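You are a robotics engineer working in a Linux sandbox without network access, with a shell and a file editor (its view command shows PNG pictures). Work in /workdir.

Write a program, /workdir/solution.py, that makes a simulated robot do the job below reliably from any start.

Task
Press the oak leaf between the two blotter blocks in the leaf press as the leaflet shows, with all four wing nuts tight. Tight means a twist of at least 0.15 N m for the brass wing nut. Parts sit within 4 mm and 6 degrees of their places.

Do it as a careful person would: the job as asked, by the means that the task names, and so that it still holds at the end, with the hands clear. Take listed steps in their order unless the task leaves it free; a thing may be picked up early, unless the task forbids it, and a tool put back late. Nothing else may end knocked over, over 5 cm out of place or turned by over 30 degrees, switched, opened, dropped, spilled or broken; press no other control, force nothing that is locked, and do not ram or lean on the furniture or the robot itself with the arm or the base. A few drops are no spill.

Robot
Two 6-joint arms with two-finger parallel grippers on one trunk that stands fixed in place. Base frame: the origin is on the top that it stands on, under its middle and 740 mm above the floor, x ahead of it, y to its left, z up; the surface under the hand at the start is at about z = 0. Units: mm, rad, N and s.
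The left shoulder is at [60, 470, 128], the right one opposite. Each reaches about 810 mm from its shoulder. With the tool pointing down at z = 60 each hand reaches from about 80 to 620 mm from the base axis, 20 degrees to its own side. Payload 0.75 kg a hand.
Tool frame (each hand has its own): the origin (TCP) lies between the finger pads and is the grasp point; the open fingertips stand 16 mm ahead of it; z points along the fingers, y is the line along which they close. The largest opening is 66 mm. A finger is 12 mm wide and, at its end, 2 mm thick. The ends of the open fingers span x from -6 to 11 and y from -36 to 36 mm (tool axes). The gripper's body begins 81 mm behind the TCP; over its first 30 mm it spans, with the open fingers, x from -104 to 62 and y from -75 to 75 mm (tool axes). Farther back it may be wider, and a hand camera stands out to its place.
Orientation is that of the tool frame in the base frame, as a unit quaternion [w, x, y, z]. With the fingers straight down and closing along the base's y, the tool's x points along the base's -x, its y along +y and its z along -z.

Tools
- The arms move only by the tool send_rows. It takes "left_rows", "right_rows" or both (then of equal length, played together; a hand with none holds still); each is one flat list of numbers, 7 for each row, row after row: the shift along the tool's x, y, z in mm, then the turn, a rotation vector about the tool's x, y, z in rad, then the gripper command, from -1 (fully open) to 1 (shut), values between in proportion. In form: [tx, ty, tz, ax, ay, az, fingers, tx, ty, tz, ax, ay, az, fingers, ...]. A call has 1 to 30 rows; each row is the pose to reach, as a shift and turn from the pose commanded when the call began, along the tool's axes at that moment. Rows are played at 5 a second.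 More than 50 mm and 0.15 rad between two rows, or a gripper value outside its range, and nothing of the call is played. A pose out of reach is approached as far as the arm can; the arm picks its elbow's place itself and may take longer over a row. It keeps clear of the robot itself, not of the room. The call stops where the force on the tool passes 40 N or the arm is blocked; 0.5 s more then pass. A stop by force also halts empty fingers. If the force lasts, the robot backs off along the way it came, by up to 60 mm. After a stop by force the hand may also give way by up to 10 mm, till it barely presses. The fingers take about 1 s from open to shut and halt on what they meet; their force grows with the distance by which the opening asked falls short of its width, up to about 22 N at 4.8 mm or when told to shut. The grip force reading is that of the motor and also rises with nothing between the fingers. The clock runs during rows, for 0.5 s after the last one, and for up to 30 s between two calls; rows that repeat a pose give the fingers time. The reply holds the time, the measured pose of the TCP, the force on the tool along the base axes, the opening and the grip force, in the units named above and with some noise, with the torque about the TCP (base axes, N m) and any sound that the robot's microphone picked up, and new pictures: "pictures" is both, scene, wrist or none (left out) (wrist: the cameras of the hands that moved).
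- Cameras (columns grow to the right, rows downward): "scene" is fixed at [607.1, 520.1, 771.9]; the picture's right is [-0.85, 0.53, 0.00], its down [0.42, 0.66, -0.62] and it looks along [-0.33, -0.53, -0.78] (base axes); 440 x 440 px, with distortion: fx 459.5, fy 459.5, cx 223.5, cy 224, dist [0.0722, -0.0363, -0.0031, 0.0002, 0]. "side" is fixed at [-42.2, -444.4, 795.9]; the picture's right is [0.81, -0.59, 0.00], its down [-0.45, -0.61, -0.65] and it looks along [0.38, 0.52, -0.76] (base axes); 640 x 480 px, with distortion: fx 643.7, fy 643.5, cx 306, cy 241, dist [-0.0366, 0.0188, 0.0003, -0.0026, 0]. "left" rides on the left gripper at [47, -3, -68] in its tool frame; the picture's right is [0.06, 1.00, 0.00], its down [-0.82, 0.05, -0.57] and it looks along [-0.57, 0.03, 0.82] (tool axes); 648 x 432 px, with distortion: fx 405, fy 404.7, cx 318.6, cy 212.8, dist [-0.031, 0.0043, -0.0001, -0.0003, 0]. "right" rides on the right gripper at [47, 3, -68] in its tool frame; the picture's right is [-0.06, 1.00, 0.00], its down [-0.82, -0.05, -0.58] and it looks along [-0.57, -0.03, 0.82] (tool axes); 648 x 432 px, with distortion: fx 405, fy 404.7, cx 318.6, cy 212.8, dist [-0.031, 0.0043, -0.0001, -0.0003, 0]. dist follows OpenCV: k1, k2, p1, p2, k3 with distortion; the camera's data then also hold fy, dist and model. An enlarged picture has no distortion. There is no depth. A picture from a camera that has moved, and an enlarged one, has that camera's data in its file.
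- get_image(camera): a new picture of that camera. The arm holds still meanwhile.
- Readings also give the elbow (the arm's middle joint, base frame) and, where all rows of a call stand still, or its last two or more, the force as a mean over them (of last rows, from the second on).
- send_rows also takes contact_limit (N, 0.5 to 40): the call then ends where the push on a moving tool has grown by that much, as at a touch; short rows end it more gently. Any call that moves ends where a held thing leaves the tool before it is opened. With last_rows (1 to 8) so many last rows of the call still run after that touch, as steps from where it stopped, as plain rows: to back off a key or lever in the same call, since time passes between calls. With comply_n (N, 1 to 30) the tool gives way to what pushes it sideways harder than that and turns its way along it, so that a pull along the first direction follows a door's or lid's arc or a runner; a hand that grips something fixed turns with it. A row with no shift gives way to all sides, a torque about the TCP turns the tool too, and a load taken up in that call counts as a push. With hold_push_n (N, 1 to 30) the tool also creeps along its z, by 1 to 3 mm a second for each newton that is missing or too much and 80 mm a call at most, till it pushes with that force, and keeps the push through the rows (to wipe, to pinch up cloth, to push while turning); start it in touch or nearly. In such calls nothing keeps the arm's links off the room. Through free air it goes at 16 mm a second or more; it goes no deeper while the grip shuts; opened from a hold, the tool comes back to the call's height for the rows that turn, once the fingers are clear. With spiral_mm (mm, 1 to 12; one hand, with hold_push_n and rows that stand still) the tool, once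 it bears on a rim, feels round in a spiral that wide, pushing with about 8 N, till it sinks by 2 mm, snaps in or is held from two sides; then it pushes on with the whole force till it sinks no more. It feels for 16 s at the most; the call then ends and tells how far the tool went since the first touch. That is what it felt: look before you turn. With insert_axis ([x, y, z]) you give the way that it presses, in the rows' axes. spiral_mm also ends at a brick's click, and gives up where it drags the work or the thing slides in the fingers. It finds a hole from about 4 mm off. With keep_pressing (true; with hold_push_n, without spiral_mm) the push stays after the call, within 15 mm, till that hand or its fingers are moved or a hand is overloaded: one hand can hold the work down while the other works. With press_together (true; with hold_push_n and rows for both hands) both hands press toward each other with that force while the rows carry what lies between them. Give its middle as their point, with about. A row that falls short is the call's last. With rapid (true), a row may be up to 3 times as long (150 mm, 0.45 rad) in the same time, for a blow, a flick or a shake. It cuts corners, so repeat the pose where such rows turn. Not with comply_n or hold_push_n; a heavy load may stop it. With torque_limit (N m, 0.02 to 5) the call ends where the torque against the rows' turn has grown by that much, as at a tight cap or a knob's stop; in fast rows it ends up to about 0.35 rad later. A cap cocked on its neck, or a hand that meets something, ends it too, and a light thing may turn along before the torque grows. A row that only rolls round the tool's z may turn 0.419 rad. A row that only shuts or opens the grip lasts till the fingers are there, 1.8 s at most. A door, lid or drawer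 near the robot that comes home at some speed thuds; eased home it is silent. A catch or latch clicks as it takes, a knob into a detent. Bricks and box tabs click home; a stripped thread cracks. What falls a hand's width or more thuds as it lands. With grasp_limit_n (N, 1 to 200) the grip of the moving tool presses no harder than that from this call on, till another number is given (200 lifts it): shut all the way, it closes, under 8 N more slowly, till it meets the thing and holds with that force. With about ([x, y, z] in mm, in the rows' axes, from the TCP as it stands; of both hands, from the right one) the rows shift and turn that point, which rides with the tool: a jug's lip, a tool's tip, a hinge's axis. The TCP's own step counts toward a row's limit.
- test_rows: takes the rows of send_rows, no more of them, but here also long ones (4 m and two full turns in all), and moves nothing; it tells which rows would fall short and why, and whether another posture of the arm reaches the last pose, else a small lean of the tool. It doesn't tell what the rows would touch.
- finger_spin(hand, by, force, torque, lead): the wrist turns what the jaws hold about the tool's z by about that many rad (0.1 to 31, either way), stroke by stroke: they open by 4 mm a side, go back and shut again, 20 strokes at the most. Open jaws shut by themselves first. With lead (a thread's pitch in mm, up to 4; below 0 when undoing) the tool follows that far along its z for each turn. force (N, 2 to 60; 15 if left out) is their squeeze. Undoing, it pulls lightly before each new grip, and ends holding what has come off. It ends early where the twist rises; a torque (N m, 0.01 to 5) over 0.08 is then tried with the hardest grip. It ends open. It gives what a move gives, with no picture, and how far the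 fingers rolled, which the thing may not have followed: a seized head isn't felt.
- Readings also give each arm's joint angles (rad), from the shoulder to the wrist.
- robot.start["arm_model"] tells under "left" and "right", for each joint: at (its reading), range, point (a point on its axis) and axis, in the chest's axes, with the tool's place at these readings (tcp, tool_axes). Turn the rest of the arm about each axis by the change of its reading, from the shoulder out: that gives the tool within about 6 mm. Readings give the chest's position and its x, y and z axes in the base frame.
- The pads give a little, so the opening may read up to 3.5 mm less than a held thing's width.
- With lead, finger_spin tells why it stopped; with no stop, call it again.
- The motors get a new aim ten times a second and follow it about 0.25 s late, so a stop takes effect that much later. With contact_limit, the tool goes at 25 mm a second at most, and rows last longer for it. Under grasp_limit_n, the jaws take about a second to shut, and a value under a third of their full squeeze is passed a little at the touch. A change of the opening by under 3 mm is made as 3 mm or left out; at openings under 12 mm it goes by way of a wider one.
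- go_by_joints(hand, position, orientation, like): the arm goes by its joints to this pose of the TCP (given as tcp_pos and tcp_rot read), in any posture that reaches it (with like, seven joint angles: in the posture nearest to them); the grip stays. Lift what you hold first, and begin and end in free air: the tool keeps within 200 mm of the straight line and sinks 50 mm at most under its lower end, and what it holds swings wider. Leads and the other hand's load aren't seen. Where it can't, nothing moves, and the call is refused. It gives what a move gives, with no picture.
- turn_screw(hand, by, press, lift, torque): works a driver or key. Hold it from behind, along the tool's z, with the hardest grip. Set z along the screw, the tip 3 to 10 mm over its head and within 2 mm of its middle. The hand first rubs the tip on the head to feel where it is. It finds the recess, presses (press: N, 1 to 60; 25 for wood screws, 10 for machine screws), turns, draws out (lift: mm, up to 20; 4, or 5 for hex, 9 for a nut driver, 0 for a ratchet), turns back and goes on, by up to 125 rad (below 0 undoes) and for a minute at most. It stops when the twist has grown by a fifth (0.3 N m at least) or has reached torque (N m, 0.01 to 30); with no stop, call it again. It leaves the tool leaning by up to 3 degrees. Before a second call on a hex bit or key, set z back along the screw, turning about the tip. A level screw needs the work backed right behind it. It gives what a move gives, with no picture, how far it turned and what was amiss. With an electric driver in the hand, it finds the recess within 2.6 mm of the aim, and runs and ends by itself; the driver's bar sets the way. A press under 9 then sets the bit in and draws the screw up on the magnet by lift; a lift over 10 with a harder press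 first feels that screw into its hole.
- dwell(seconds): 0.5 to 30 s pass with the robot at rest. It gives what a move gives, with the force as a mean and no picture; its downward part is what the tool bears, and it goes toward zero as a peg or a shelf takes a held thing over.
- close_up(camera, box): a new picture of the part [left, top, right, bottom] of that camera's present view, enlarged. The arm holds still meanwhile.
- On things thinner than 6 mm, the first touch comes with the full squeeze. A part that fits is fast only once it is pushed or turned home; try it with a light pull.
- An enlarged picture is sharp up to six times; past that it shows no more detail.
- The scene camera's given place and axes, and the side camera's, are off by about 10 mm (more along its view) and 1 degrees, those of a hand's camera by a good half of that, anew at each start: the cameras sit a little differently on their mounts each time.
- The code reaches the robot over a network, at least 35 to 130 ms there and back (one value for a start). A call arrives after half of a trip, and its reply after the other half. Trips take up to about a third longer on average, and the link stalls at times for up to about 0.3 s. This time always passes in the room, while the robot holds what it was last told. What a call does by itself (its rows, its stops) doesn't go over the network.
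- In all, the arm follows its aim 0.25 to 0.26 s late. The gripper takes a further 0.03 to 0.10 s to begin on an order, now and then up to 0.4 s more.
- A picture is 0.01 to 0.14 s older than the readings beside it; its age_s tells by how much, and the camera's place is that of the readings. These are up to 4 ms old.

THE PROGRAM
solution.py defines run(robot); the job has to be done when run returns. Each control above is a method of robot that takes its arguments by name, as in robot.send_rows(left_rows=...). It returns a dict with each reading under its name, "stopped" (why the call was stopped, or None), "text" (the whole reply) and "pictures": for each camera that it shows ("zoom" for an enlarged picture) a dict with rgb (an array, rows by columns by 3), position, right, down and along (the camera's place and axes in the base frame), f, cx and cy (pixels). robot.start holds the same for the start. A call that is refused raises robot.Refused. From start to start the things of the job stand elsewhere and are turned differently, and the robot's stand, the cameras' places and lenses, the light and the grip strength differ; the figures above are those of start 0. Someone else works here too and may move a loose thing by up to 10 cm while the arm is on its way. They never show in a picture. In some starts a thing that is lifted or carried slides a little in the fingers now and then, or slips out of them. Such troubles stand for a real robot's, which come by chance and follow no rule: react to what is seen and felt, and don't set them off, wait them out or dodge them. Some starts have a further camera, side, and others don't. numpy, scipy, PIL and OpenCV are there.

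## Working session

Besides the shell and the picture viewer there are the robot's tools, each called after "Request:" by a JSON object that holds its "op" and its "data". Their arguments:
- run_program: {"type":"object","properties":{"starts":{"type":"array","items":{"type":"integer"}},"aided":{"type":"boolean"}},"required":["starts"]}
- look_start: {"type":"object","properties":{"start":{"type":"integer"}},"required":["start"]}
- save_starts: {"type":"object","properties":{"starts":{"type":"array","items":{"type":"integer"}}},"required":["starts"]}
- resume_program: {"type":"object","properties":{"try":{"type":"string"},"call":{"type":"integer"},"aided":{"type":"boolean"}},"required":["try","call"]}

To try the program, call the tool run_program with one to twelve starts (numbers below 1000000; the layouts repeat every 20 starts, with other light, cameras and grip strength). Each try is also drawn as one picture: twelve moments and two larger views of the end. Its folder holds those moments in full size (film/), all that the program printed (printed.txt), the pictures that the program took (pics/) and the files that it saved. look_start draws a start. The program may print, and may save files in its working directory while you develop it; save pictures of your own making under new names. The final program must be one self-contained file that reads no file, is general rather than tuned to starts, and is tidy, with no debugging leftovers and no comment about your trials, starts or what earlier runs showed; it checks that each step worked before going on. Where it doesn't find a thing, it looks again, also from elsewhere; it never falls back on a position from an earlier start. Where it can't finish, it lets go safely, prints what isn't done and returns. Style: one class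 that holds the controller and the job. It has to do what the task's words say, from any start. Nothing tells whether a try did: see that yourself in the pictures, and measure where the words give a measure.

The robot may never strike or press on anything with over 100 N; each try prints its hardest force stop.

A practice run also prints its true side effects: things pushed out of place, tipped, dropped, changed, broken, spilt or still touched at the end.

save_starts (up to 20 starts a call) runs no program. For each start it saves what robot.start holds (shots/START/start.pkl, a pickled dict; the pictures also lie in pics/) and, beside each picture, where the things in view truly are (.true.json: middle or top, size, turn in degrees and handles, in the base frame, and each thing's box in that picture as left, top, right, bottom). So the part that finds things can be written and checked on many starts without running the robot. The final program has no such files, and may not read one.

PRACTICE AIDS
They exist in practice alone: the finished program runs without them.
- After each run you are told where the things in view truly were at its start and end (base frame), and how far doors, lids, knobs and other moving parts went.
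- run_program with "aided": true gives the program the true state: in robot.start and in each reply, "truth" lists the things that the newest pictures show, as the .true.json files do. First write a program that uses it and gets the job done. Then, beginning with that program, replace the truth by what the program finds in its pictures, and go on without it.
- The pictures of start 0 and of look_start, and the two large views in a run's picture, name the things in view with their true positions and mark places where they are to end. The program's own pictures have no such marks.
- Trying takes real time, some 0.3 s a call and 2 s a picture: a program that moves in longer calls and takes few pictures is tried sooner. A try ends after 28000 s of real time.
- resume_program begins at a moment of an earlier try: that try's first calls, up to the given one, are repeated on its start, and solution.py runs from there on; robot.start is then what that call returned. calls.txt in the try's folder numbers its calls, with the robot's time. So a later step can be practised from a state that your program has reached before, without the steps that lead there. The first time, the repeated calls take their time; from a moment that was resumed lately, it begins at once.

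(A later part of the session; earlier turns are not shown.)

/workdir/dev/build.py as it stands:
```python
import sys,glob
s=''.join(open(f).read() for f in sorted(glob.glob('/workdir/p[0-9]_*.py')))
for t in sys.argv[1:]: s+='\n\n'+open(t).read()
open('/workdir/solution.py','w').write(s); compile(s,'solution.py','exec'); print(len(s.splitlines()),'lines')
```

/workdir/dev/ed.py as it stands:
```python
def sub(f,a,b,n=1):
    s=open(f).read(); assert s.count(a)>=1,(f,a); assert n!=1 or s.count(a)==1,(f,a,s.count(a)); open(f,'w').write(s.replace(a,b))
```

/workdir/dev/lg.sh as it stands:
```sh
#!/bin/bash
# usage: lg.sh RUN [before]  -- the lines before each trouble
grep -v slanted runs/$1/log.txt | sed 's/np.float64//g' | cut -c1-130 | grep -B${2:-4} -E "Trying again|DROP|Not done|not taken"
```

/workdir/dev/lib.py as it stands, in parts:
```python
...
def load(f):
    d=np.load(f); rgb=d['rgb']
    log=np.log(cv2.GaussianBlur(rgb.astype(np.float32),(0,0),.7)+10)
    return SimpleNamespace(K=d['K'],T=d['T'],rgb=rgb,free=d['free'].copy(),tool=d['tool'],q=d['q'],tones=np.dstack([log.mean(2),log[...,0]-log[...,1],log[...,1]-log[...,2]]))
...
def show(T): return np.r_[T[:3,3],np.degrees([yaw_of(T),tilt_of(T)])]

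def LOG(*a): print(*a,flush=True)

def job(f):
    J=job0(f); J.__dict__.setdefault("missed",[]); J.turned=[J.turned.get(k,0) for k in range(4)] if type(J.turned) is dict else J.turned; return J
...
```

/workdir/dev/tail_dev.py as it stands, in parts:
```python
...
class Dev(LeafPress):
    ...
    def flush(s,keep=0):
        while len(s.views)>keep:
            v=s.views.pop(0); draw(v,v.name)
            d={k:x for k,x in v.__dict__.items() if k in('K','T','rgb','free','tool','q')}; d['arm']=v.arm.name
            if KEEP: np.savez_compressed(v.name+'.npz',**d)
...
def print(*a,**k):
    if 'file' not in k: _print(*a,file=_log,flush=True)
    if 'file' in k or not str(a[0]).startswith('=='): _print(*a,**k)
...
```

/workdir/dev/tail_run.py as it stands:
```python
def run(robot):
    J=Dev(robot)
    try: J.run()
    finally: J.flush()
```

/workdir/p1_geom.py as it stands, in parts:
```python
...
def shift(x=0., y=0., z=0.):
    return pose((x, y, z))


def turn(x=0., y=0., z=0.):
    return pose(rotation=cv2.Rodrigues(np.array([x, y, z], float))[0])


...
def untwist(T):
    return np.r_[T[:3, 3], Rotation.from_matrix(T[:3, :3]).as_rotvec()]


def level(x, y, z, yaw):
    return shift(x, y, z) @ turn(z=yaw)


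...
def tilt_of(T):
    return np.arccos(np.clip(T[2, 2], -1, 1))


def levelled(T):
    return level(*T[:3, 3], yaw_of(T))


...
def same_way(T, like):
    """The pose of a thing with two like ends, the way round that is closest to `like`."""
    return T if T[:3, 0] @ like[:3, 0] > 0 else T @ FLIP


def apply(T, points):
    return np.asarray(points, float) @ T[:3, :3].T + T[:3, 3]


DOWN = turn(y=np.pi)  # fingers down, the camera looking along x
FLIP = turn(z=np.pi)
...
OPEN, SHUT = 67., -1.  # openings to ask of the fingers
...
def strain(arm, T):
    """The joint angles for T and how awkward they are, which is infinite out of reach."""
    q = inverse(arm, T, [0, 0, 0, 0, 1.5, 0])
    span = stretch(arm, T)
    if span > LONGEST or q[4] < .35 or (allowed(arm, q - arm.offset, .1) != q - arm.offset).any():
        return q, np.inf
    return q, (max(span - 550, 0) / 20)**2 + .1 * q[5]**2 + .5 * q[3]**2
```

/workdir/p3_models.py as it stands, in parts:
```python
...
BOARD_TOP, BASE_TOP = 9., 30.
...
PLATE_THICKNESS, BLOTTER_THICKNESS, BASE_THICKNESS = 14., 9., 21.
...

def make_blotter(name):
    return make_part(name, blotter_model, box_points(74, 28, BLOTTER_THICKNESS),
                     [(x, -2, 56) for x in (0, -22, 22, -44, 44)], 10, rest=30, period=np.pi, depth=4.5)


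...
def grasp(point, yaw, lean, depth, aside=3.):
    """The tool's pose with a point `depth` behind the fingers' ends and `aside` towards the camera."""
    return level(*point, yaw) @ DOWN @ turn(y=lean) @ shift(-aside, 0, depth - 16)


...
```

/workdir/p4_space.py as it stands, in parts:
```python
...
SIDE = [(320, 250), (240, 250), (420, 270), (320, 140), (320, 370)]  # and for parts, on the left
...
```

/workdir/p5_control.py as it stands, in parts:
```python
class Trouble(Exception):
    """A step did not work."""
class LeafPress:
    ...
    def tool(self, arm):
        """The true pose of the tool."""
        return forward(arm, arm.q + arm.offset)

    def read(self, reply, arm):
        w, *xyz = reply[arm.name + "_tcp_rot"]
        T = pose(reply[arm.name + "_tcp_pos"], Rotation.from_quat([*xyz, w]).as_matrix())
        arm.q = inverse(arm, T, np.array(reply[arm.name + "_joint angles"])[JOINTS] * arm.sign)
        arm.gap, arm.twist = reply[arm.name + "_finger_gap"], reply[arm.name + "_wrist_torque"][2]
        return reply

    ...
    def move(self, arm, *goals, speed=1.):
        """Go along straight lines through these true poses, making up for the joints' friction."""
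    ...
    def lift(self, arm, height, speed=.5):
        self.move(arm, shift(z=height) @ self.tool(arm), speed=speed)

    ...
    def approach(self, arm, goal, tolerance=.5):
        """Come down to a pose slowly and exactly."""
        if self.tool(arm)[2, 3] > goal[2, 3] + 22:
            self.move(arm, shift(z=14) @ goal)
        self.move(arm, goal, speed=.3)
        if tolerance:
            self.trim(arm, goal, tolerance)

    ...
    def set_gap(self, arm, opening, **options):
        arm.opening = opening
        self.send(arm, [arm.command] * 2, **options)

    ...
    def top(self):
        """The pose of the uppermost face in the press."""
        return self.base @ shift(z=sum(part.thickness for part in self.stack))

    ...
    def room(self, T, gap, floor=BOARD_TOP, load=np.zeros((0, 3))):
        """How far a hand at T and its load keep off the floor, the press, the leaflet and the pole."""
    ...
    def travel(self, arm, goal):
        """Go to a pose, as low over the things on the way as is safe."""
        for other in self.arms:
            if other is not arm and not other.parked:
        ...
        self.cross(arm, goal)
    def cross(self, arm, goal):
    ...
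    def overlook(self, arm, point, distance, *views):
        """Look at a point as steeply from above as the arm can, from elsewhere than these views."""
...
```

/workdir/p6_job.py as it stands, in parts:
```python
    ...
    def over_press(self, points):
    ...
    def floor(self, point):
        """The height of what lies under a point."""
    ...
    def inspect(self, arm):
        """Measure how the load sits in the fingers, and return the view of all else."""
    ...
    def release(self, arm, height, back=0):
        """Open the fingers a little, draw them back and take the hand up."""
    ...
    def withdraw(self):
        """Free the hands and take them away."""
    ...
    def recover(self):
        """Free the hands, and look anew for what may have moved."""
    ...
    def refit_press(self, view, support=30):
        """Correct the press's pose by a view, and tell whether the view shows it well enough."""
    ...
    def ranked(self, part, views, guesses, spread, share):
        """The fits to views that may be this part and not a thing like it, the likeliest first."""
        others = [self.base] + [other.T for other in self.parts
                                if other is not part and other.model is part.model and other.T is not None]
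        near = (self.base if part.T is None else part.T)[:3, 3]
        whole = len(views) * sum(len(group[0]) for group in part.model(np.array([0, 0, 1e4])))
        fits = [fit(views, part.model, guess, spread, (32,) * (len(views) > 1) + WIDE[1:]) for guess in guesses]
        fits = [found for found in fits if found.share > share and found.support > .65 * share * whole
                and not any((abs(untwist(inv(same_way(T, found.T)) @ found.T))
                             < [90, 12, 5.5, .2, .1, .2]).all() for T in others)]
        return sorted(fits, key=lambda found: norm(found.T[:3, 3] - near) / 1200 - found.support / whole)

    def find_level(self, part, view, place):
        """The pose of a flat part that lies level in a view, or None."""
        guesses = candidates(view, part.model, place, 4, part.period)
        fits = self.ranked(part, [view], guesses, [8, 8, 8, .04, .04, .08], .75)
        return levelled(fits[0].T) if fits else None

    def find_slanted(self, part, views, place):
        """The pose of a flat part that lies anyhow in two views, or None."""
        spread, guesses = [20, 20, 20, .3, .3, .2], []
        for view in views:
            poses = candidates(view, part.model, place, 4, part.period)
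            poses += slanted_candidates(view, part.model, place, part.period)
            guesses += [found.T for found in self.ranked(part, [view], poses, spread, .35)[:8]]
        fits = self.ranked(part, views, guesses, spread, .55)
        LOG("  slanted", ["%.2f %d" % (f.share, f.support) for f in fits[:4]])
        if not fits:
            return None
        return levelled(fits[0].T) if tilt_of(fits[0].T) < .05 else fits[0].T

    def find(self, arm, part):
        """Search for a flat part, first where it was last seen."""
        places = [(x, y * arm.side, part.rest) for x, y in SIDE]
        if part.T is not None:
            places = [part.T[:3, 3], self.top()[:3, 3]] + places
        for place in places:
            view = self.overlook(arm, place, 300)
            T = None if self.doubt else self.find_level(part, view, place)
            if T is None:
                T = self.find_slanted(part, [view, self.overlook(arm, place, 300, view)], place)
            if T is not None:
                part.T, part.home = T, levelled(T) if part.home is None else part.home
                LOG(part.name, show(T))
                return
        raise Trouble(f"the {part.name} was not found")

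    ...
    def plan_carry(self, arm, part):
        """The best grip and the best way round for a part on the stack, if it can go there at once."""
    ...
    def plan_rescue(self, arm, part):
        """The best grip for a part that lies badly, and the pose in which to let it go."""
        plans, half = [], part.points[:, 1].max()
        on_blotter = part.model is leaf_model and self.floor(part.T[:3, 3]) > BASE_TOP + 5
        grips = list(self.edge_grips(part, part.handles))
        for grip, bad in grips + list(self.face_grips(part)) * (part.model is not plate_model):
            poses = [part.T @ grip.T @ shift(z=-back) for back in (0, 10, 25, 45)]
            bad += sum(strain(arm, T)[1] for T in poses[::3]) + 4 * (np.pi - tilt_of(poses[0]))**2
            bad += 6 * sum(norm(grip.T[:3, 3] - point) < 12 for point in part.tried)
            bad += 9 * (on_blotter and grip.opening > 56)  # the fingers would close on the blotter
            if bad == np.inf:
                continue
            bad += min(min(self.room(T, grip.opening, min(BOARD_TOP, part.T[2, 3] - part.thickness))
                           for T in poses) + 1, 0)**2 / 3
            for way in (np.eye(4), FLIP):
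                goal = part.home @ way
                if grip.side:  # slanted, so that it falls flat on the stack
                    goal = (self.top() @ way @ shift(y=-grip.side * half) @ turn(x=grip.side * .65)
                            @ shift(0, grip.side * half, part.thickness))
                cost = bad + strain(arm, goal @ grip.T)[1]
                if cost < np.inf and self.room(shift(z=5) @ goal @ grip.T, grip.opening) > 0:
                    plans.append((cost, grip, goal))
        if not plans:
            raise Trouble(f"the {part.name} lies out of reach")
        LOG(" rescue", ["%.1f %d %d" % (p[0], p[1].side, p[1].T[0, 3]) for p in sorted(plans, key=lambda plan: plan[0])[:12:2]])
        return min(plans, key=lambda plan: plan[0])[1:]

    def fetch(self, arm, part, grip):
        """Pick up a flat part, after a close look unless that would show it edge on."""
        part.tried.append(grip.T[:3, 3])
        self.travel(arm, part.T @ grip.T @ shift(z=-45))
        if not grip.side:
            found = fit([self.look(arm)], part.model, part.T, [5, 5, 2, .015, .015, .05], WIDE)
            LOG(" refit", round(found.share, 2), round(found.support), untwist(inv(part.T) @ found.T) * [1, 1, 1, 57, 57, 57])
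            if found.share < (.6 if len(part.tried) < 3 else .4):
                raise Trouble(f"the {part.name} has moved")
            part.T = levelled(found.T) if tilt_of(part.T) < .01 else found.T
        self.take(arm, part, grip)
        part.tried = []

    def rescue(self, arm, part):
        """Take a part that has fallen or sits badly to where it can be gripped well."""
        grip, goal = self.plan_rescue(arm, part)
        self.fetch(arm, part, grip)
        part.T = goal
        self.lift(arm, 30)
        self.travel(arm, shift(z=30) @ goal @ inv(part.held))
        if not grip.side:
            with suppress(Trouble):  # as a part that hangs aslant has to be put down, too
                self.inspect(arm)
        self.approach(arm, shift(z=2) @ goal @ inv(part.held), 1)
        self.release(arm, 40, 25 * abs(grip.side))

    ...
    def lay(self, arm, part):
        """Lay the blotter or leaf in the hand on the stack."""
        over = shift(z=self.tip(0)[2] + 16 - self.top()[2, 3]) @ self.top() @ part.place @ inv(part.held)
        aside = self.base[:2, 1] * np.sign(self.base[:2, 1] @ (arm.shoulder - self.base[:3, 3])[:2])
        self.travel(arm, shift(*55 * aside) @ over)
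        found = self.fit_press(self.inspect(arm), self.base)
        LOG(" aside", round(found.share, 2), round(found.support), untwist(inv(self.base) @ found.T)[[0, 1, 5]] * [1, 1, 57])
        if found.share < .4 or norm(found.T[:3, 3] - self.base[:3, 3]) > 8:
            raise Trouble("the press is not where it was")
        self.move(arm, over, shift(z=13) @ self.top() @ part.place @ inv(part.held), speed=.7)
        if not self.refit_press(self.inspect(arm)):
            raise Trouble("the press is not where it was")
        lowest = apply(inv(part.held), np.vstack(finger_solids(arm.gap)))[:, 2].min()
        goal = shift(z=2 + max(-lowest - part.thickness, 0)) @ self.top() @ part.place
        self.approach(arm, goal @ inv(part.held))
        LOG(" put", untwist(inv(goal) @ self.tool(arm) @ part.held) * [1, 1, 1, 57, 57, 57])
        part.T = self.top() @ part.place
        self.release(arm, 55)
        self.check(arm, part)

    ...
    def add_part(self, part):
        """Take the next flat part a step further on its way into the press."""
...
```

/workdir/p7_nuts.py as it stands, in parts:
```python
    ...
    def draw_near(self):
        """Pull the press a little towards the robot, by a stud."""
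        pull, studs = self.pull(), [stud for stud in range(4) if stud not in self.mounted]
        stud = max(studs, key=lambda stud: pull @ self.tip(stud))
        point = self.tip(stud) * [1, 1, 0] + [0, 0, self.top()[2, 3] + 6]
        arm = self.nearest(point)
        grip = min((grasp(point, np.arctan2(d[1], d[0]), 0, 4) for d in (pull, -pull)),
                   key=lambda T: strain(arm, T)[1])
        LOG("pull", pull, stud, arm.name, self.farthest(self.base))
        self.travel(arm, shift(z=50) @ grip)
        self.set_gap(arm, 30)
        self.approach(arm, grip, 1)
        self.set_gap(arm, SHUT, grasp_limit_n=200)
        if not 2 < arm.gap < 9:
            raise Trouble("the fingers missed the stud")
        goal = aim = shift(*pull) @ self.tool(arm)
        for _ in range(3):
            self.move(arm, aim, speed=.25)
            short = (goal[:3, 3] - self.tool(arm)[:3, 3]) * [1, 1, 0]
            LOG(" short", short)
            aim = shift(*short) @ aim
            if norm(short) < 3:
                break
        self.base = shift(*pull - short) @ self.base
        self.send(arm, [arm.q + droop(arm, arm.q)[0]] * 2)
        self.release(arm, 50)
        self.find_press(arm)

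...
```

```bash
cd /workdir && python3 - <<'E'
exec(open('dev/ed.py').read())
f='p6_job.py'
sub(f,'''        if not self.refit_press(self.inspect(arm)):
            raise Trouble("the press is not where it was")
        lowest''','''        if not self.refit_press(self.inspect(arm), 12):
            raise Trouble("the press is not where it was")
        lowest''')
sub(f,'''        fits = [found for found in fits if found.share > share and found.support > .65 * share * whole
                and not any((abs(untwist(inv(same_way(T, found.T)) @ found.T))
                             < [90, 12, 5.5, .2, .1, .2]).all() for T in others)]
        return sorted(fits, key=lambda found: norm(found.T[:3, 3] - near) / 1200 - found.support / whole)
''','''        fits = sorted((found for found in fits if found.share > share and found.support > .65 * share * whole),
                      key=lambda found: norm(found.T[:3, 3] - near) / 1200 + .15 * tilt_of(found.T)
                      - found.support / whole)
        return [found for k, found in enumerate(fits)
                if not any(norm((rival.T - found.T)[:3, 3]) < 15 for rival in fits[:k] * (len(views) > 1))
                and not any((abs(untwist(inv(same_way(T, found.T)) @ found.T))
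                             < [90, 12, 5.5, .2, .1, .2]).all() for T in others)]
''')
sub(f,'''        return levelled(fits[0].T) if fits else None
''','''        LOG("  level", ["%.2f %d %.3f" % (f.share, f.support, tilt_of(f.T)) for f in fits[:2]])
        return levelled(fits[0].T) if fits and tilt_of(fits[0].T) < .06 else None
''')
sub(f,'''    def find(self, arm, part):
        """Search for a flat part, first where it was last seen."""
        places = [(x, y * arm.side, part.rest) for x, y in SIDE]
        if part.T is not None:
            places = [part.T[:3, 3], self.top()[:3, 3]] + places
        for place in places:
            view = self.overlook(arm, place, 300)
            T = None if self.doubt else self.find_level(part, view, place)
            if T is None:
                T = self.find_slanted(part, [view, self.overlook(arm, place, 300, view)], place)
            if T is not None:
''','''    def find_near(self, arm, part, place):
        """The pose of a flat part that shows around a place, or None."""
        view = self.overlook(arm, place, 300)
        T = None if self.doubt else self.find_level(part, view, place)
        if T is None:
            T = self.find_slanted(part, [view, self.overlook(arm, place, 300, view)], place)
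        return T

    def find(self, arm, part):
        """Search for a flat part, first where it was last seen."""
        places = [(x, y * arm.side, part.rest) for x, y in SIDE]
        if part.T is not None:
            places = [part.T[:3, 3], self.top()[:3, 3]] + places
        for place in places:
            T = self.find_near(arm, part, place)
            if T is not None and norm(T[:3, 3] - place) > 70:  # look again with it in the middle
                T = self.find_near(arm, part, T[:3, 3])
            if T is not None:
''')
# rescue / drag
sub(f,'''        """The best grip for a part that lies badly, and the pose in which to let it go."""''',
 '''        """The best grip for a part that lies badly and the pose in which to let it go, if there is one."""''')
sub(f,'''            bad += min(min(self.room(T, grip.opening, min(BOARD_TOP, part.T[2, 3] - part.thickness))
                           for T in poses) + 1, 0)**2 / 3
            for way in (np.eye(4), FLIP):
                goal = part.home @ way
''','''            room = min(self.room(T, grip.opening, min(BOARD_TOP, part.T[2, 3] - part.thickness)) for T in poses)
            bad += min(room + 1, 0)**2 / 3
            for way in [np.eye(4), FLIP] * int(room > -4.5):
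                goal = part.home @ way
''')
sub(f,'''        if not plans:
            raise Trouble(f"the {part.name} lies out of reach")
        LOG(" rescue"''','''        LOG(" rescue"''')
sub(f,'''plan[0])[:12:2]])
        return min(plans, key=lambda plan: plan[0])[1:]
''','''plan[0])[:12:2]])
        return min(plans, key=lambda plan: plan[0])[1:] if plans else None

    def drag(self, arm, part):
        """Draw a part away from the press, with the fingertips pressed on its face."""
        middle = apply(inv(self.base), part.T[:3, 3])[:2]
        outward = middle - .9 * np.clip(middle, [-105, 0], [105, 0]) if abs(middle[0]) < 105 else middle
        way = shift(*45 * self.base[:2, :2] @ outward / norm(outward))
        plans = []
        for x, y, yaw, lean in product((0, -25, 25), (0, -12, 12), np.arange(12) * np.pi / 6, (0, .35)):
            T = grasp(apply(part.T, [x, y, 0]), yaw, lean, 0, 4)
            cost = np.hypot(x, y) / 10 + 4 * lean + strain(arm, T)[1] + strain(arm, way @ T)[1]
            if cost < np.inf and min(self.room(end, 0, -9) for end in (T, way @ T)) > -1:
                plans.append((cost, T))
        if not plans:
            raise Trouble(f"the {part.name} lies out of reach")
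        T = min(plans, key=lambda plan: plan[0])[1]
        self.travel(arm, shift(z=50) @ T)
        self.set_gap(arm, SHUT, grasp_limit_n=200)
        self.approach(arm, shift(z=3) @ T, 1)
        self.move(arm, shift(z=-12) @ T, way @ shift(z=-12) @ T, speed=.25)
        LOG(" dragged", untwist(inv(way @ T) @ self.tool(arm))[:3])
        self.lift(arm, 50)
        part.T, part.tried = way @ part.T, []
''')
sub(f,'''        grip, goal = self.plan_rescue(arm, part)
        self.fetch''','''        plan = self.plan_rescue(arm, part)
        if plan is None or len(part.tried) > 2 and not self.over_press(part.T[:3, 3]):
            return self.drag(arm, part)
        grip, goal = plan
        self.fetch''')
f='p7_nuts.py'
sub(f,'''        goal = aim = shift(*pull) @ self.tool(arm)
        for _ in range(3):
            self.move(arm, aim, speed=.25)
            short = (goal[:3, 3] - self.tool(arm)[:3, 3]) * [1, 1, 0]
            LOG(" short", short)
            aim = shift(*short) @ aim
            if norm(short) < 3:
                break
''','''        begin = self.tool(arm)
        for more in range(0, 30, 4):  # the arm gives, so the aim leads until the press has followed
            self.move(arm, shift(*pull * (1 + more / norm(pull))) @ begin, speed=.25)
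            short = pull - (self.tool(arm) - begin)[:3, 3] * [1, 1, 0]
            LOG(" short", short)
            if short @ pull < 4 * norm(pull):
                break
''')
E
cat > dev/tail_a.py <<'E'
def run(robot):
    J=Dev.load(robot,'049_start23/c88'); J.run_down=lambda stud: None
    try:
        for _ in range(8):
            try:
                if len(J.stack)>1: break
                print('step'); J.add_part(J.parts[len(J.stack)])
            except Trouble as t:
                print('T',t); J.doubt=True; J.recover()
        J.withdraw()
    finally: J.flush()
E
python3 dev/build.py dev/tail_dev.py dev/tail_a.py
python3 - <<'E'
exec(open('/workdir/dev/lib.py').read())
import time
for c in (117,150):
    J=job('049_start23/c%d'%c); p=J.parts[1]; t=time.time(); print(show(p.T), J.plan_rescue(J.left,p) is not None, time.time()-t)
E
```

```text
1859 lines
 rescue []
[334.46 193.01  11.92 -34.41   0.  ] False 0.16539907455444336
 rescue ['10.8 0 -8', '17.6 0 -10', '18.6 0 -18', '19.1 0 -13']
[335.78 191.62  11.99 -34.33   0.  ] True 0.14945244789123535
```

```bash
cd /workdir && python3 - <<'E'
exec(open('dev/ed.py').read())
f='p6_job.py'
sub(f,'''        middle = apply(inv(self.base), part.T[:3, 3])[:2]
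        outward = middle - .9 * np.clip(middle, [-105, 0], [105, 0]) if abs(middle[0]) < 105 else middle
        way = shift(*45 * self.base[:2, :2] @ outward / norm(outward))
''','''        x, y, _ = apply(inv(self.base), part.T[:3, 3])
        outward = self.base[:2, :2] @ [x if abs(x) > 105 else 0, y]
        way = shift(*45 * outward / norm(outward))
''')
E
python3 dev/build.py dev/tail_dev.py dev/tail_a.py; grep -n "^8[6-9]\|^90" runs/049_start23/calls.txt | cut -c1-120
```

```text
1859 lines
86:86 180.2 s send_rows
87:87 182.0 s send_rows
88:88 182.2 s get_image
89:89 184.1 s send_rows
90:90 184.2 s get_image
```

Request:
{"op": "resume_program", "data": {"try": "049_start23", "call": 88}}

```text
start 23: the program ran to its end; ended at 422 s after 134 calls; force stops 0; side effects: none; picture: runs/050_start23/film.png
truly, at the start (base frame, mm): leaf press base middle [298.0, 115.0, 40.0], turned -29.0 degrees; blotter block middle [260.0, 320.0, 26.0], turned -90.0 degrees; blotter block middle [440.0, 320.0, 26.0], turned -90.0 degrees; orange oak leaf middle [350.0, 325.0, 22.0], turned -90.0 degrees; press top plate middle [280.0, -155.0, 43.0], turned -90.0 degrees; brass wing nut middle [385.0, -115.0, 20.0], turned -90.0 degrees; brass wing nut middle [455.0, -115.0, 20.0], turned -90.0 degrees; brass wing nut middle [395.0, -192.0, 16.0], turned -108.0 degrees; brass wing nut middle [455.0, -195.0, 20.0], turned -90.0 degrees; press parts board middle [355.0, 85.0, 11.0], turned -90.0 degrees; leaf press leaflet middle [619.0, 58.0, 133.0], turned -91.0 degrees
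truly, at the end (base frame, mm): leaf press base middle [298.0, 115.0, 40.0], turned -29.0 degrees; blotter block middle [298.0, 115.0, 34.0], turned -29.0 degrees; blotter block middle [440.0, 320.0, 26.0], turned -90.0 degrees; orange oak leaf middle [294.0, 118.0, 39.0], turned -28.0 degrees; press top plate middle [280.0, -155.0, 43.0], turned -90.0 degrees; brass wing nut middle [385.0, -115.0, 20.0], turned -90.0 degrees; brass wing nut middle [455.0, -115.0, 20.0], turned -90.0 degrees; brass wing nut middle [395.0, -192.0, 16.0], turned -108.0 degrees; brass wing nut middle [455.0, -195.0, 20.0], turned -90.0 degrees; striped runner middle [391.0, 579.0, 15.0], its own corners [[391.0, 555.0, 1.0], [244.0, 628.0, 25.0], [261.0, 497.0, 1.0], [548.0, 547.0, 1.0]], 25% lying open; press parts board middle [355.0, 85.0, 11.0], turned -90.0 degrees
step
step
T the left arm was stopped: stopped in row 3 (left hand): the held thing left the tool; the commanded pose is now the measured one
step
T the left arm was stopped: stopped in row 3 (left hand): the held thing left the tool; the commanded pose is now the measured one
step
step
step
```

```bash
cd /workdir && cut -c1-140 runs/050_start23/log.txt; ls runs/050_start23/*.jpg | tr '\n' ' '
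```

```text
step
  slanted ['0.97 312']
leaf [335.3  192.55  11.03 -34.33   0.  ]
 rescue []
 dragged [ -4.59 -20.34  -0.76]
step
  slanted ['0.99 318']
leaf [338.87 196.79  10.97 -34.28   0.  ]
 rescue ['6.1 0 -11', '7.8 0 -13']
 refit 0.95 136 [-1.36  0.34  0.83 -0.04  0.14 -0.02]
 at [-1.55 -0.64 -1.69]
 gap 43.1 43
T the left arm was stopped: stopped in row 3 (left hand): the held thing left the tool; the commanded pose is now the measured one
 find press 0.96 177 [303.2  112.8   30.22 151.02   0.  ]
step
  slanted ['0.99 317']
leaf [339.04 196.82  10.68 -34.17   0.  ]
 rescue ['11.9 0 -11', '14.0 0 -13']
 refit 0.96 137 [-1.09 -0.17  0.88 -0.03  0.09 -0.11]
 at [-2.19 -0.01 -1.97]
 gap 42.8 43
T the left arm was stopped: stopped in row 3 (left hand): the held thing left the tool; the commanded pose is now the measured one
 find press 0.96 181 [302.96 112.77  30.2  151.04   0.  ]
step
  slanted ['0.98 316']
leaf [340.11 197.96  10.8  -34.47   0.  ]
 rescue ['14.1 0 -8', '15.4 0 -11', '19.5 0 -13', '20.1 0 -21']
 refit 0.95 133 [-1.12 -0.26  1.14  0.08  0.37 -0.06]
 at [-1.91 -0.13 -1.12]
 gap 44.0 43
 held leaf 0.86 [1.   1.43 0.23 0.15 0.12 1.56] 44.0
step
  slanted ['0.93 299']
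leaf [356.25 317.1   21.9  -90.14   0.  ]
 find press 0.97 141 [303.33 113.26  31.1  150.91   0.  ]
 press 0.98 141 [-0.02  0.03  0.02  0.02]
 check 1.0 [ 0.15  0.18 -0.67 -0.11]
step
  level ['0.91 146 0.005']
leaf [356.19 317.13  21.36 -90.23   0.  ]
 refit 0.86 94 [-1.14 -0.22  1.96  0.16  0.04 -0.07]
 at [-0.04 -0.45 -1.27]
 gap 51.5 52
 held leaf 0.75 [ 0.05 -0.12 -0.16 -0.87 -0.54 -0.09] 51.5
 aside 1.0 21 [ 1.59 -0.63 -0.22]
 held leaf 0.75 [ 0.22 -0.12  0.2   0.98  1.03 -0.08] 51.5
 press 0.96 94 [ 1.06  0.17 -2.08 -0.1 ]
 put [-0.13  0.42  0.64  0.31  0.22  0.17]
 press 0.97 118 [ 0.04  0.27 -0.46  0.05]
 check 0.97 [-0.02  0.67  0.53  0.22]
runs/050_start23/v090.jpg runs/050_start23/v092.jpg runs/050_start23/v103.jpg runs/050_start23/v105.jpg runs/050_start23/v107.jpg runs/050_start23/v125.jpg runs/050_start23/v127.jpg runs/050_start23/v129.jpg runs/050_start23/v131.jpg runs/050_start23/v151.jpg runs/050_start23/v153.jpg runs/050_start23/v155.jpg runs/050_start23/v157.jpg runs/050_start23/v170.jpg runs/050_start23/v181.jpg runs/050_start23/v183.jpg runs/050_start23/v185.jpg runs/050_start23/v187.jpg runs/050_start23/v189.jpg runs/050_start23/v191.jpg runs/050_start23/v200.jpg runs/050_start23/v202.jpg runs/050_start23/v215.jpg 
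```

```bash
cd /workdir && cat > dev/tail_a.py <<'E'
def run(robot):
    J=Dev.load(robot,'049_start23/c88'); arm=J.left; part=J.parts[1]
    try:
        J.find(arm,part); J.doubt=False
        out=J.base[:2,1]*np.sign(J.base[:2,1]@(part.T-J.base)[:2,3]); head=np.arctan2(out[1],out[0])
        for k,(push,dyaw,lean,roll,gap) in enumerate([(4,0,0,0,-1),(8,0,0,0,-1),(8,0,.5,0,-1),(8,0,-.5,0,-1),(8,np.pi/2,0,0,-1),(8,np.pi/2,0,.4,-1),(8,np.pi/2,0,-.4,-1),(8,0,0,0,20),(20,0,0,0,20)]):
            far=norm((part.T-J.base)[:2,3])>115
            d=out*(-1 if far else 1); way=shift(*35*d)
            Ts=[level(*apply(part.T,[0,0,0]),head+dyaw+f)@DOWN@turn(y=lean*s)@turn(x=roll*s)@shift(-4.6,0,-16) for f,s in ((0,1),(np.pi,-1))]
            T=min(Ts,key=lambda T:strain(arm,T)[1])
            if strain(arm,T)[1]==np.inf or J.room(T,max(gap,0),-9)<-1: print(k,'no'); continue
            J.travel(arm,shift(z=40)@T); J.set_gap(arm,gap,grasp_limit_n=200); J.approach(arm,shift(z=3)@T,1)
            J.move(arm,shift(z=-push)@T,speed=.25); a=J.tool(arm); f0=J.robot.last['left_force']
            J.move(arm,way@shift(z=-push)@T,speed=.25); b=J.tool(arm); f1=J.robot.last['left_force']
            J.lift(arm,50); before=part.T; J.find(arm,part)
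            print(k,(push,round(dyaw,1),lean,roll,gap),'hand',(b-a)[:3,3],'dz',(a-T)[2,3].round(1),'leaf',(part.T-before)[:3,3],f0,f1)
        J.withdraw()
    finally: J.flush()
E
python3 dev/build.py dev/tail_dev.py dev/tail_a.py
```

```text
1866 lines
```

Request:
{"op": "resume_program", "data": {"try": "049_start23", "call": 88}}

```text
start 23: the program crashed; ended at 370 s after 100 calls; force stops 1, the hardest at 56 N; side effects: press leaf is still touched; picture: runs/051_start23/film.png
truly, at the start (base frame, mm): leaf press base middle [298.0, 115.0, 40.0], turned -29.0 degrees; blotter block middle [260.0, 320.0, 26.0], turned -90.0 degrees; blotter block middle [440.0, 320.0, 26.0], turned -90.0 degrees; orange oak leaf middle [350.0, 325.0, 22.0], turned -90.0 degrees; press top plate middle [280.0, -155.0, 43.0], turned -90.0 degrees; brass wing nut middle [385.0, -115.0, 20.0], turned -90.0 degrees; brass wing nut middle [455.0, -115.0, 20.0], turned -90.0 degrees; brass wing nut middle [395.0, -192.0, 16.0], turned -108.0 degrees; brass wing nut middle [455.0, -195.0, 20.0], turned -90.0 degrees; press parts board middle [355.0, 85.0, 11.0], turned -90.0 degrees; leaf press leaflet middle [619.0, 58.0, 133.0], turned -91.0 degrees
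truly, at the end (base frame, mm): leaf press base middle [298.0, 115.0, 40.0], turned -29.0 degrees; blotter block middle [298.0, 115.0, 34.0], turned -29.0 degrees; blotter block middle [440.0, 320.0, 26.0], turned -90.0 degrees; orange oak leaf middle [342.0, 218.0, 10.0], turned -34.0 degrees; press top plate middle [280.0, -155.0, 43.0], turned -90.0 degrees; brass wing nut middle [385.0, -115.0, 20.0], turned -90.0 degrees; brass wing nut middle [455.0, -115.0, 20.0], turned -90.0 degrees; brass wing nut middle [395.0, -192.0, 16.0], turned -108.0 degrees; brass wing nut middle [455.0, -195.0, 20.0], turned -90.0 degrees; press parts board middle [355.0, 85.0, 11.0], turned -90.0 degrees; leaf press leaflet middle [619.0, 58.0, 133.0], turned -91.0 degrees; striped runner middle [391.0, 579.0, 15.0], its own corners [[391.0, 555.0, 1.0], [244.0, 628.0, 25.0], [261.0, 497.0, 1.0], [548.0, 547.0, 1.0]], 25% lying open
0 (4, 0, 0, 0, -1) hand [13.67 23.07 -0.23] dz 0.9 leaf [ 3.83  5.83 -0.93] [-0.1, 0.8, 17.1] [6.6, -10.2, 2.6]
1 (8, 0, 0, 0, -1) hand [10.09 15.36 -0.26] dz 1.6 leaf [4.53 6.07 0.35] [-4.1, 3.5, 27.4] [2.0, -10.1, 8.8]
2 (8, 0, 0.5, 0, -1) hand [ 4.98  5.7  -0.13] dz 4.1 leaf [ 1.33  0.94 -0.61] [-6.2, 9.0, 30.4] [-13.3, -6.2, 17.2]
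3 no
4 (8, 1.6, 0, 0, -1) hand [11.93 17.22 -0.19] dz 1.8 leaf [3.09 3.32 0.22] [-3.1, 3.8, 27.4] [3.2, -10.2, 7.5]
5 (8, 1.6, 0, 0.4, -1) hand [12.27 15.71  0.26] dz 1.9 leaf [1.49 1.77 0.07] [-4.7, 2.8, 23.2] [1.3, -11.6, 8.4]
6 (8, 1.6, 0, -0.4, -1) hand [ 4.86  8.52 -0.08] dz 1.5 leaf [1.06 0.96 0.03] [-1.9, 6.5, 25.7] [-7.3, -7.4, 15.1]
7 (8, 0, 0, 0, 20) hand [ 4.52  5.52 -0.05] dz 1.6 leaf [1.2  1.82 0.47] [-1.9, 2.0, 25.2] [-2.4, -13.0, 18.4]
Traceback (most recent call last):
  File "solution.py", line 1861, in run
    J.move(arm,shift(z=-push)@T,speed=.25); a=J.tool(arm); f0=J.robot.last['left_force']
    ~~~~~~^^^^^^^^^^^^^^^^^^^^^^^^^^^^^^^^
  File "solution.py", line 724, in move
    self.send(arm, commands)
    ~~~~~~~~~^^^^^^^^^^^^^^^
  File "solution.py", line 710, in send
    raise Trouble(f"the {arm.name} arm was stopped: {stopped}")
<run_path>.Trouble: the left arm was stopped: stopped in row 5 (left hand): the force on the tool passed its limit at 56 N (the readings are from after the stop); the commanded pose is now the measured one
```

```bash
cd /workdir && python3 - <<'E'
exec(open('dev/ed.py').read())
f='p6_job.py'
s=open(f).read()
a=s.index('    def drag(self'); b=s.index('    def fetch(self')
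s=s[:a]+'''    def nudge(self, arm, part):
        """Push a part away from the press by its edge, with the fingers shut."""
        x, y, _ = apply(inv(self.base), part.T[:3, 3])
        outward, plans = self.base[:2, :2] @ [x if abs(x) > 105 else 0, y], []
        for edge in part.model(np.array([0, 0, 1e4]))[0][0]:
            way = np.cross([0, 0, 1], part.T[:3, :3] @ edge[3:])
            point = apply(part.T, edge[:3] - [0, 0, part.thickness]) - 7 * way
            point[2] = max(point[2], self.floor(point)) + (part.thickness - 6) / 1.5
            for yaw, lean in product((np.pi / 2, -np.pi / 2), (0, .35)):
                T = grasp(point, np.arctan2(way[1], way[0]) + yaw, lean, 0, 4)
                ends = [T, shift(*50 * way) @ T]
                cost = (abs(edge[:3] @ edge[3:]) / 15 - 9 * way[:2] @ outward / norm(outward) + 6 * lean
                        + sum(strain(arm, end)[1] for end in ends))
                if cost < np.inf and all(self.room(shift(z=4) @ end, 0, -9) > 0 for end in ends):
                    plans.append((cost, ends))
        if not plans:
            raise Trouble(f"the {part.name} lies out of reach")
        begin, end = min(plans, key=lambda plan: plan[0])[1]
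        self.travel(arm, shift(z=50) @ begin)
        self.set_gap(arm, SHUT, grasp_limit_n=200)
        self.approach(arm, shift(z=5) @ begin, 1)
        self.move(arm, begin, end, speed=.25)
        LOG(" nudged", (inv(part.T) @ begin)[:3, 3], (end - begin)[:3, 3], (self.tool(arm) - end)[:3, 3])
        self.lift(arm, 50)
        part.T, part.tried = shift(*(end - begin)[:3, 3] / 2) @ part.T, []

'''+s[b:]
open(f,'w').write(s)
sub(f,'return self.drag(arm, part)','return self.nudge(arm, part)')
E
cat > dev/tail_a.py <<'E'
def run(robot):
    J=Dev.load(robot,'049_start23/c88'); J.run_down=lambda stud: None
    try:
        for _ in range(8):
            try:
                if len(J.stack)>1: break
                print('step'); J.add_part(J.parts[len(J.stack)])
            except Trouble as t:
                print('T',t); J.doubt=True; J.recover()
        # the upper blotter, laid close beside the press
        arm,part=J.left,J.parts[2]; J.find(arm,part); grip,_=J.plan_carry(arm,part); J.fetch(arm,part,grip)
        side=np.sign(J.base[1,1]); goals=[J.base@shift(10,side*(55+28+9),-BASE_THICKNESS+9+4)@f for f in (np.eye(4),FLIP)]
        goal=min(goals,key=lambda g:strain(arm,g@inv(part.held))[1])
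        J.travel(arm,shift(z=60)@goal@inv(part.held)); J.approach(arm,shift(z=14)@goal@inv(part.held),1); part.T=goal; J.release(arm,50); J.doubt=True
        for _ in range(9):
            try:
                if len(J.stack)>2: break
                print('step'); J.add_part(J.parts[len(J.stack)])
            except Trouble as t:
                print('T',t); J.doubt=True; J.recover()
        J.withdraw()
    finally: J.flush()
E
python3 dev/build.py dev/tail_dev.py dev/tail_a.py
```

```text
1874 lines
```

Request:
{"op": "resume_program", "data": {"try": "049_start23", "call": 88}}

```text
start 23: the program ran to its end; ended at 1988 s after 468 calls; force stops 0; side effects: none; picture: runs/052_start23/film.png
truly, at the start (base frame, mm): leaf press base middle [298.0, 115.0, 40.0], turned -29.0 degrees; blotter block middle [260.0, 320.0, 26.0], turned -90.0 degrees; blotter block middle [440.0, 320.0, 26.0], turned -90.0 degrees; orange oak leaf middle [350.0, 325.0, 22.0], turned -90.0 degrees; press top plate middle [280.0, -155.0, 43.0], turned -90.0 degrees; brass wing nut middle [385.0, -115.0, 20.0], turned -90.0 degrees; brass wing nut middle [455.0, -115.0, 20.0], turned -90.0 degrees; brass wing nut middle [395.0, -192.0, 16.0], turned -108.0 degrees; brass wing nut middle [455.0, -195.0, 20.0], turned -90.0 degrees; press parts board middle [355.0, 85.0, 11.0], turned -90.0 degrees; leaf press leaflet middle [619.0, 58.0, 133.0], turned -91.0 degrees
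truly, at the end (base frame, mm): leaf press base middle [298.0, 115.0, 40.0], turned -29.0 degrees; blotter block middle [298.0, 115.0, 34.0], turned -29.0 degrees; blotter block middle [334.0, 201.0, 15.0], turned -29.0 degrees; orange oak leaf middle [326.0, 198.0, 10.0], turned -34.0 degrees; press top plate middle [280.0, -155.0, 43.0], turned -90.0 degrees; brass wing nut middle [385.0, -115.0, 20.0], turned -90.0 degrees; brass wing nut middle [455.0, -115.0, 20.0], turned -90.0 degrees; brass wing nut middle [395.0, -192.0, 16.0], turned -108.0 degrees; brass wing nut middle [455.0, -195.0, 20.0], turned -90.0 degrees; striped runner middle [391.0, 579.0, 15.0], its own corners [[391.0, 555.0, 1.0], [244.0, 628.0, 25.0], [261.0, 497.0, 1.0], [548.0, 547.0, 1.0]], 25% lying open; press parts board middle [355.0, 85.0, 11.0], turned -90.0 degrees
step
step
step
step
step
step
step
step
step
T the leaf was not found
step
step
T the leaf was not found
step
T the leaf was not found
step
T the leaf was not found
step
T the fingers missed the leaf
step
T the leaf was not found
step
T the leaf was not found
step
T the leaf was not found
```

```bash
cd /workdir && cut -c1-140 runs/052_start23/log.txt | grep -v "^ held\|^ press\|^ aside"
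```

```text
step
  slanted ['0.98 314']
leaf [335.6  192.68  10.96 -34.32   0.  ]
 rescue []
 nudged [ 23.29 -30.5   41.83] [12.73 48.35  0.  ] [-0.54 -1.49 -0.  ]
step
  slanted ['0.97 310']
leaf [335.35 192.62  11.8  -34.35   0.  ]
 rescue []
 nudged [ 23.29 -30.5   40.99] [12.75 48.35  0.  ] [ 0.02 -0.49  0.65]
step
  slanted ['0.97 311']
leaf [335.46 192.87  11.91 -34.32   0.  ]
 rescue []
 nudged [ 23.29 -30.5   40.89] [12.73 48.35  0.  ] [-0.11 -1.57  0.56]
step
  slanted ['0.97 313']
leaf [335.51 192.73  11.47 -34.36   0.  ]
 rescue []
 nudged [ 23.29 -30.5   41.32] [12.76 48.34  0.  ] [ 0.55 -0.92  0.19]
step
  slanted ['0.97 312']
leaf [335.4  192.75  11.64 -34.38   0.  ]
 rescue []
 nudged [ 23.29 -30.5   41.15] [12.78 48.34  0.  ] [ 0.05 -1.53  0.24]
step
  slanted ['0.97 311']
leaf [335.62 192.51  12.25 -34.43   0.  ]
 rescue []
 nudged [ 23.29 -30.5   40.54] [12.82 48.33  0.  ] [ 0.42 -1.29 -0.24]
step
  slanted ['0.97 310']
leaf [335.5  192.74  12.26 -34.35   0.  ]
 rescue []
 nudged [ 23.29 -30.5   40.53] [12.75 48.35  0.  ] [-1.05 -1.52  0.  ]
step
  slanted ['0.97 312']
leaf [335.44 192.79  11.55 -34.34   0.  ]
 rescue []
 nudged [ 23.29 -30.5   41.24] [12.74 48.35  0.  ] [-0.49 -1.48  0.64]
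  slanted ['1.00 223']
upper blotter [446.83 317.38  30.01  89.67   0.  ]
 refit 1.0 63 [ 0.41  0.22 -0.17  0.03  0.25 -0.05]
 at [-0.11 -0.08 -0.76]
 gap 55.5 56
step
  slanted []
  slanted []
  slanted ['0.72 232', '0.70 225', '0.57 183']
  slanted []
  slanted []
  slanted []
  slanted []
  slanted []
T the leaf was not found
 find press 0.85 156 [302.94 113.14  29.99 151.07   0.  ]
step
  slanted ['0.57 185']
leaf [338.28 164.11   2.53 -42.34  83.41]
 rescue []
 nudged [ 3.89 50.75 13.34] [23.79 43.6   0.  ] [-0.17 -1.02 -0.21]
step
  slanted []
  slanted []
  slanted ['0.58 185', '0.56 179']
  slanted []
  slanted []
  slanted []
  slanted []
  slanted []
T the leaf was not found
 find press 0.86 159 [302.94 113.34  30.46 151.07   0.  ]
step
  slanted []
  slanted []
  slanted []
  slanted []
  slanted []
  slanted []
  slanted []
T the leaf was not found
 find press 0.86 156 [303.13 113.15  30.34 151.04   0.  ]
step
  slanted []
  slanted []
  slanted []
  slanted []
  slanted []
  slanted []
  slanted []
T the leaf was not found
 find press 0.84 158 [302.99 113.16  30.49 151.03   0.  ]
step
  slanted []
  slanted []
  slanted []
  slanted []
  slanted ['0.55 165']
  slanted ['0.55 142']
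leaf [496.88 299.78  22.07  99.01  70.19]
 rescue ['4.0 1 -15', '4.9 1 -15', '5.3 1 16', '5.5 1 16', '5.6 1 33', '5.8 1 12']
 at [-0.46 -0.49  0.5 ]
 gap 0.0 2.0
T the fingers missed the leaf
 find press 0.88 165 [303.03 112.98  30.45 151.06   0.  ]
step
  slanted []
  slanted []
  slanted ['0.71 228', '0.72 230']
  slanted []
  slanted []
  slanted []
  slanted []
  slanted []
T the leaf was not found
 find press 0.86 160 [302.91 113.09  30.58 151.07   0.  ]
step
  slanted []
  slanted []
  slanted ['0.72 232', '0.71 229']
  slanted []
  slanted []
  slanted []
  slanted []
  slanted []
T the leaf was not found
 find press 0.84 155 [302.87 113.16  30.39 151.03   0.  ]
step
  slanted []
  slanted []
  slanted ['0.71 229', '0.71 228']
  slanted []
  slanted []
  slanted []
  slanted []
  slanted []
T the leaf was not found
 find press 0.88 165 [302.82 113.08  30.27 151.07   0.  ]
```

```bash
cd /workdir && python3 - <<'E'
exec(open('dev/ed.py').read())
f='p6_job.py'
s=open(f).read()
a=s.index('    def nudge(self'); b=s.index('    def fetch(self')
s=s[:a]+'''    def nudge(self, arm, part):
        """Push a part away from the press by its edge, with the fingers shut."""
        x, y, _ = apply(inv(self.base), part.T[:3, 3])
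        outward, plans = self.base[:2, :2] @ [x if abs(x) > 105 else 0, y], []
        for point, tangent in part.model(np.array([0, 0, 1e4]))[0][0].reshape(-1, 2, 3):
            way = np.cross([0, 0, 1], part.T[:3, :3] @ tangent)
            tips = apply(part.T, point * [1, 1, 0] - [0, 0, 4 + part.thickness / 3]) - 7 * way
            bad = abs(point @ tangent) / 15 - 9 * way[:2] @ outward / norm(outward) + 4 * tries(part, point)
            for yaw, lean in product((np.pi / 2, -np.pi / 2), (0, .35)):
                T = grasp(tips, np.arctan2(way[1], way[0]) + yaw, lean, 0, 4)
                ends = [T, shift(*45 * way) @ T]
                cost = bad + 6 * lean + sum(strain(arm, end)[1] for end in ends)
                if cost < np.inf and all(self.room(shift(z=4) @ end, 0, -9) > 0 for end in ends):
                    plans.append((cost, point, *ends))
        if not plans:
            raise Trouble(f"the {part.name} lies out of reach")
        _, point, begin, end = min(plans, key=lambda plan: plan[0])
        part.tried.append(point)
        self.travel(arm, shift(z=50) @ begin)
        self.set_gap(arm, SHUT, grasp_limit_n=200)
        self.approach(arm, shift(z=6) @ begin, 1)
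        self.move(arm, begin, end, speed=.25)
        LOG(" nudged", (inv(part.T) @ begin)[:3, 3], (end - begin)[:3, 3], (self.tool(arm) - end)[:3, 3])
        self.lift(arm, 50)

'''+s[b:]
open(f,'w').write(s)
sub(f,'''            bad += 6 * sum(norm(grip.T[:3, 3] - point) < 12 for point in part.tried)
''','''            bad += 6 * tries(part, grip.T[:3, 3])
''')
sub(f,'if plan is None or len(part.tried) > 2 and not self.over_press(part.T[:3, 3]):','if plan is None or (len(part.tried) % 4 == 3 and not self.over_press(part.T[:3, 3])):')
sub(f,'fits = self.ranked(part, views, guesses, spread, .55)','fits = self.ranked(part, views, guesses, spread, .65)')
sub('p3_models.py','''def make_blotter(name):''','''def tries(part, point):
    """How often the fingers came to this point of a part in vain."""
    return sum(norm(point - other) < 12 for other in part.tried)


def make_blotter(name):''')
E
sed -i 's/        # the upper blotter, laid close beside the press/        assert len(J.stack)==2/' dev/tail_a.py; python3 dev/build.py dev/tail_dev.py dev/tail_a.py
```

```text
1878 lines
```

Request:
{"op": "resume_program", "data": {"try": "049_start23", "call": 88}}

```text
start 23: the program ran to its end; ended at 584 s after 231 calls; force stops 0; side effects: none; picture: runs/053_start23/film.png
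truly, at the start (base frame, mm): leaf press base middle [298.0, 115.0, 40.0], turned -29.0 degrees; blotter block middle [260.0, 320.0, 26.0], turned -90.0 degrees; blotter block middle [440.0, 320.0, 26.0], turned -90.0 degrees; orange oak leaf middle [350.0, 325.0, 22.0], turned -90.0 degrees; press top plate middle [280.0, -155.0, 43.0], turned -90.0 degrees; brass wing nut middle [385.0, -115.0, 20.0], turned -90.0 degrees; brass wing nut middle [455.0, -115.0, 20.0], turned -90.0 degrees; brass wing nut middle [395.0, -192.0, 16.0], turned -108.0 degrees; brass wing nut middle [455.0, -195.0, 20.0], turned -90.0 degrees; press parts board middle [355.0, 85.0, 11.0], turned -90.0 degrees; leaf press leaflet middle [619.0, 58.0, 133.0], turned -91.0 degrees
truly, at the end (base frame, mm): leaf press base middle [298.0, 115.0, 40.0], turned -29.0 degrees; blotter block middle [298.0, 115.0, 34.0], turned -29.0 degrees; blotter block middle [298.0, 115.0, 44.0], turned -29.0 degrees; orange oak leaf middle [294.0, 118.0, 39.0], turned -29.0 degrees; press top plate middle [280.0, -155.0, 43.0], turned -90.0 degrees; brass wing nut middle [385.0, -115.0, 20.0], turned -90.0 degrees; brass wing nut middle [455.0, -115.0, 20.0], turned -90.0 degrees; brass wing nut middle [395.0, -192.0, 16.0], turned -108.0 degrees; brass wing nut middle [455.0, -195.0, 20.0], turned -90.0 degrees; striped runner middle [391.0, 579.0, 15.0], its own corners [[391.0, 555.0, 1.0], [244.0, 628.0, 25.0], [261.0, 497.0, 1.0], [548.0, 547.0, 1.0]], 25% lying open; press parts board middle [355.0, 85.0, 11.0], turned -90.0 degrees
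step
step
step
step
step
step
step
step
step
step
step
step
```

```bash
cd /workdir && cut -c1-140 runs/053_start23/log.txt | grep -v "^ held\|^ press\|^ aside\|slanted\|^step" | head -70
```

```text
leaf [335.59 192.63  10.74 -34.32   0.  ]
 rescue []
 nudged [-50.04 -15.56  11.33] [38.71 22.95  0.  ] [-5.89 -8.41  3.59]
leaf [354.49 201.24  10.85 -55.43   0.  ]
 rescue ['1.0 0 -8', '2.6 0 -16', '2.9 0 -11', '2.9 0 -16', '4.2 0 -18', '4.6 0 -14']
 refit 0.95 134 [-1.35  0.11  1.17  0.06  0.43  0.  ]
 at [-2.04  0.23 -0.69]
 gap 43.1 43
leaf [356.94 317.17  22.4  -90.45   0.  ]
 find press 0.97 142 [303.   113.09  30.78 150.92   0.  ]
 check 0.99 [ 0.05  0.23 -0.74 -0.15]
  level ['0.94 151 0.017']
leaf [357.08 317.06  21.71 -90.43   0.  ]
 refit 0.87 95 [-1.24 -0.46  1.59  0.47  0.15 -0.09]
 at [-0.39  0.26 -0.48]
 gap 51.1 52
 put [-0.54  0.78  1.19  0.05  0.34  0.02]
 check 0.98 [-0.4   0.72  0.28  0.02]
  level ['1.00 94 0.007']
upper blotter [446.94 316.9   30.53  89.66   0.  ]
 refit 1.0 63 [ 0.86  0.14 -0.76 -0.07  0.24 -0.07]
 at [-0.45  0.13 -0.38]
 gap 55.5 56
upper blotter [339.56 199.26  17.92 150.98   0.  ]
 rescue []
 nudged [81.  6.  9.] [ 39.35 -21.83   0.  ] [-1.11 -1.94  1.28]
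upper blotter [375.94 180.5   17.16 151.77   6.09]
 find press 0.92 138 [302.83 113.59  32.32 151.06   0.  ]
 check 0.99 [ 0.31  0.58 -4.51 -0.08]
  level ['1.00 94 0.011']
upper blotter [375.98 180.33  18.58 151.73   0.  ]
 rescue []
 nudged [-81.   6.   9.] [-39.63  21.31   0.  ] [ 1.9  -0.98  2.06]
upper blotter [340.4  198.04  17.5  151.91   7.24]
 rescue []
 nudged [80.54 -4.06  8.56] [ 39.36 -21.09   0.  ] [-6.74 -2.16  2.36]
upper blotter [375.25 177.51  17.64 153.27   4.03]
 rescue []
 nudged [80.85 19.11  8.74] [ 40.09 -20.2    0.  ] [-1.28 -1.49  1.16]
upper blotter [412.26 161.07  16.35 154.41   6.63]
 rescue ['2.3 0 -3', '3.3 0 -26', '4.6 0 -6', '8.5 0 -45', '9.4 0 -43']
 refit 0.88 57 [ 0.58 -0.28  1.32 -0.14 -0.3   0.14]
 at [-0.43 -0.29 -0.98]
 gap 55.8 56
upper blotter [448.03 316.53  28.1   90.15   6.79]
 find press 0.96 140 [303.41 113.17  30.85 150.96   0.  ]
 check 0.99 [-0.33  0.73 -3.29  0.04]
  level ['1.00 94 0.012']
upper blotter [448.46 316.23  30.56  90.14   0.  ]
 refit 1.0 63 [ 0.2   0.43 -0.82  0.13  0.23 -0.07]
 at [-0.31 -0.15 -0.25]
 gap 55.5 56
 put [-0.53 -0.02  0.41 -0.4  -0.03  0.05]
 check 1.0 [ 0.02 -0.56  0.45  0.08]
```

```bash
cd /workdir && python3 - <<'E'
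exec(open('dev/ed.py').read())
f='p6_job.py'
sub(f,'[x if abs(x) > 105 else 0, y], []','[x if abs(x) > 105 else .7 * x, y], []')
sub(f,'+ 4 * tries(part, point)','+ 2 * tries(part, point)')
sub(f,'ends = [T, shift(*45 * way) @ T]','ends = [T, shift(*(36 + 3 * part.thickness) * way) @ T]')
E
python3 dev/build.py dev/tail_dev.py dev/tail_run.py
```

```text
1860 lines
```

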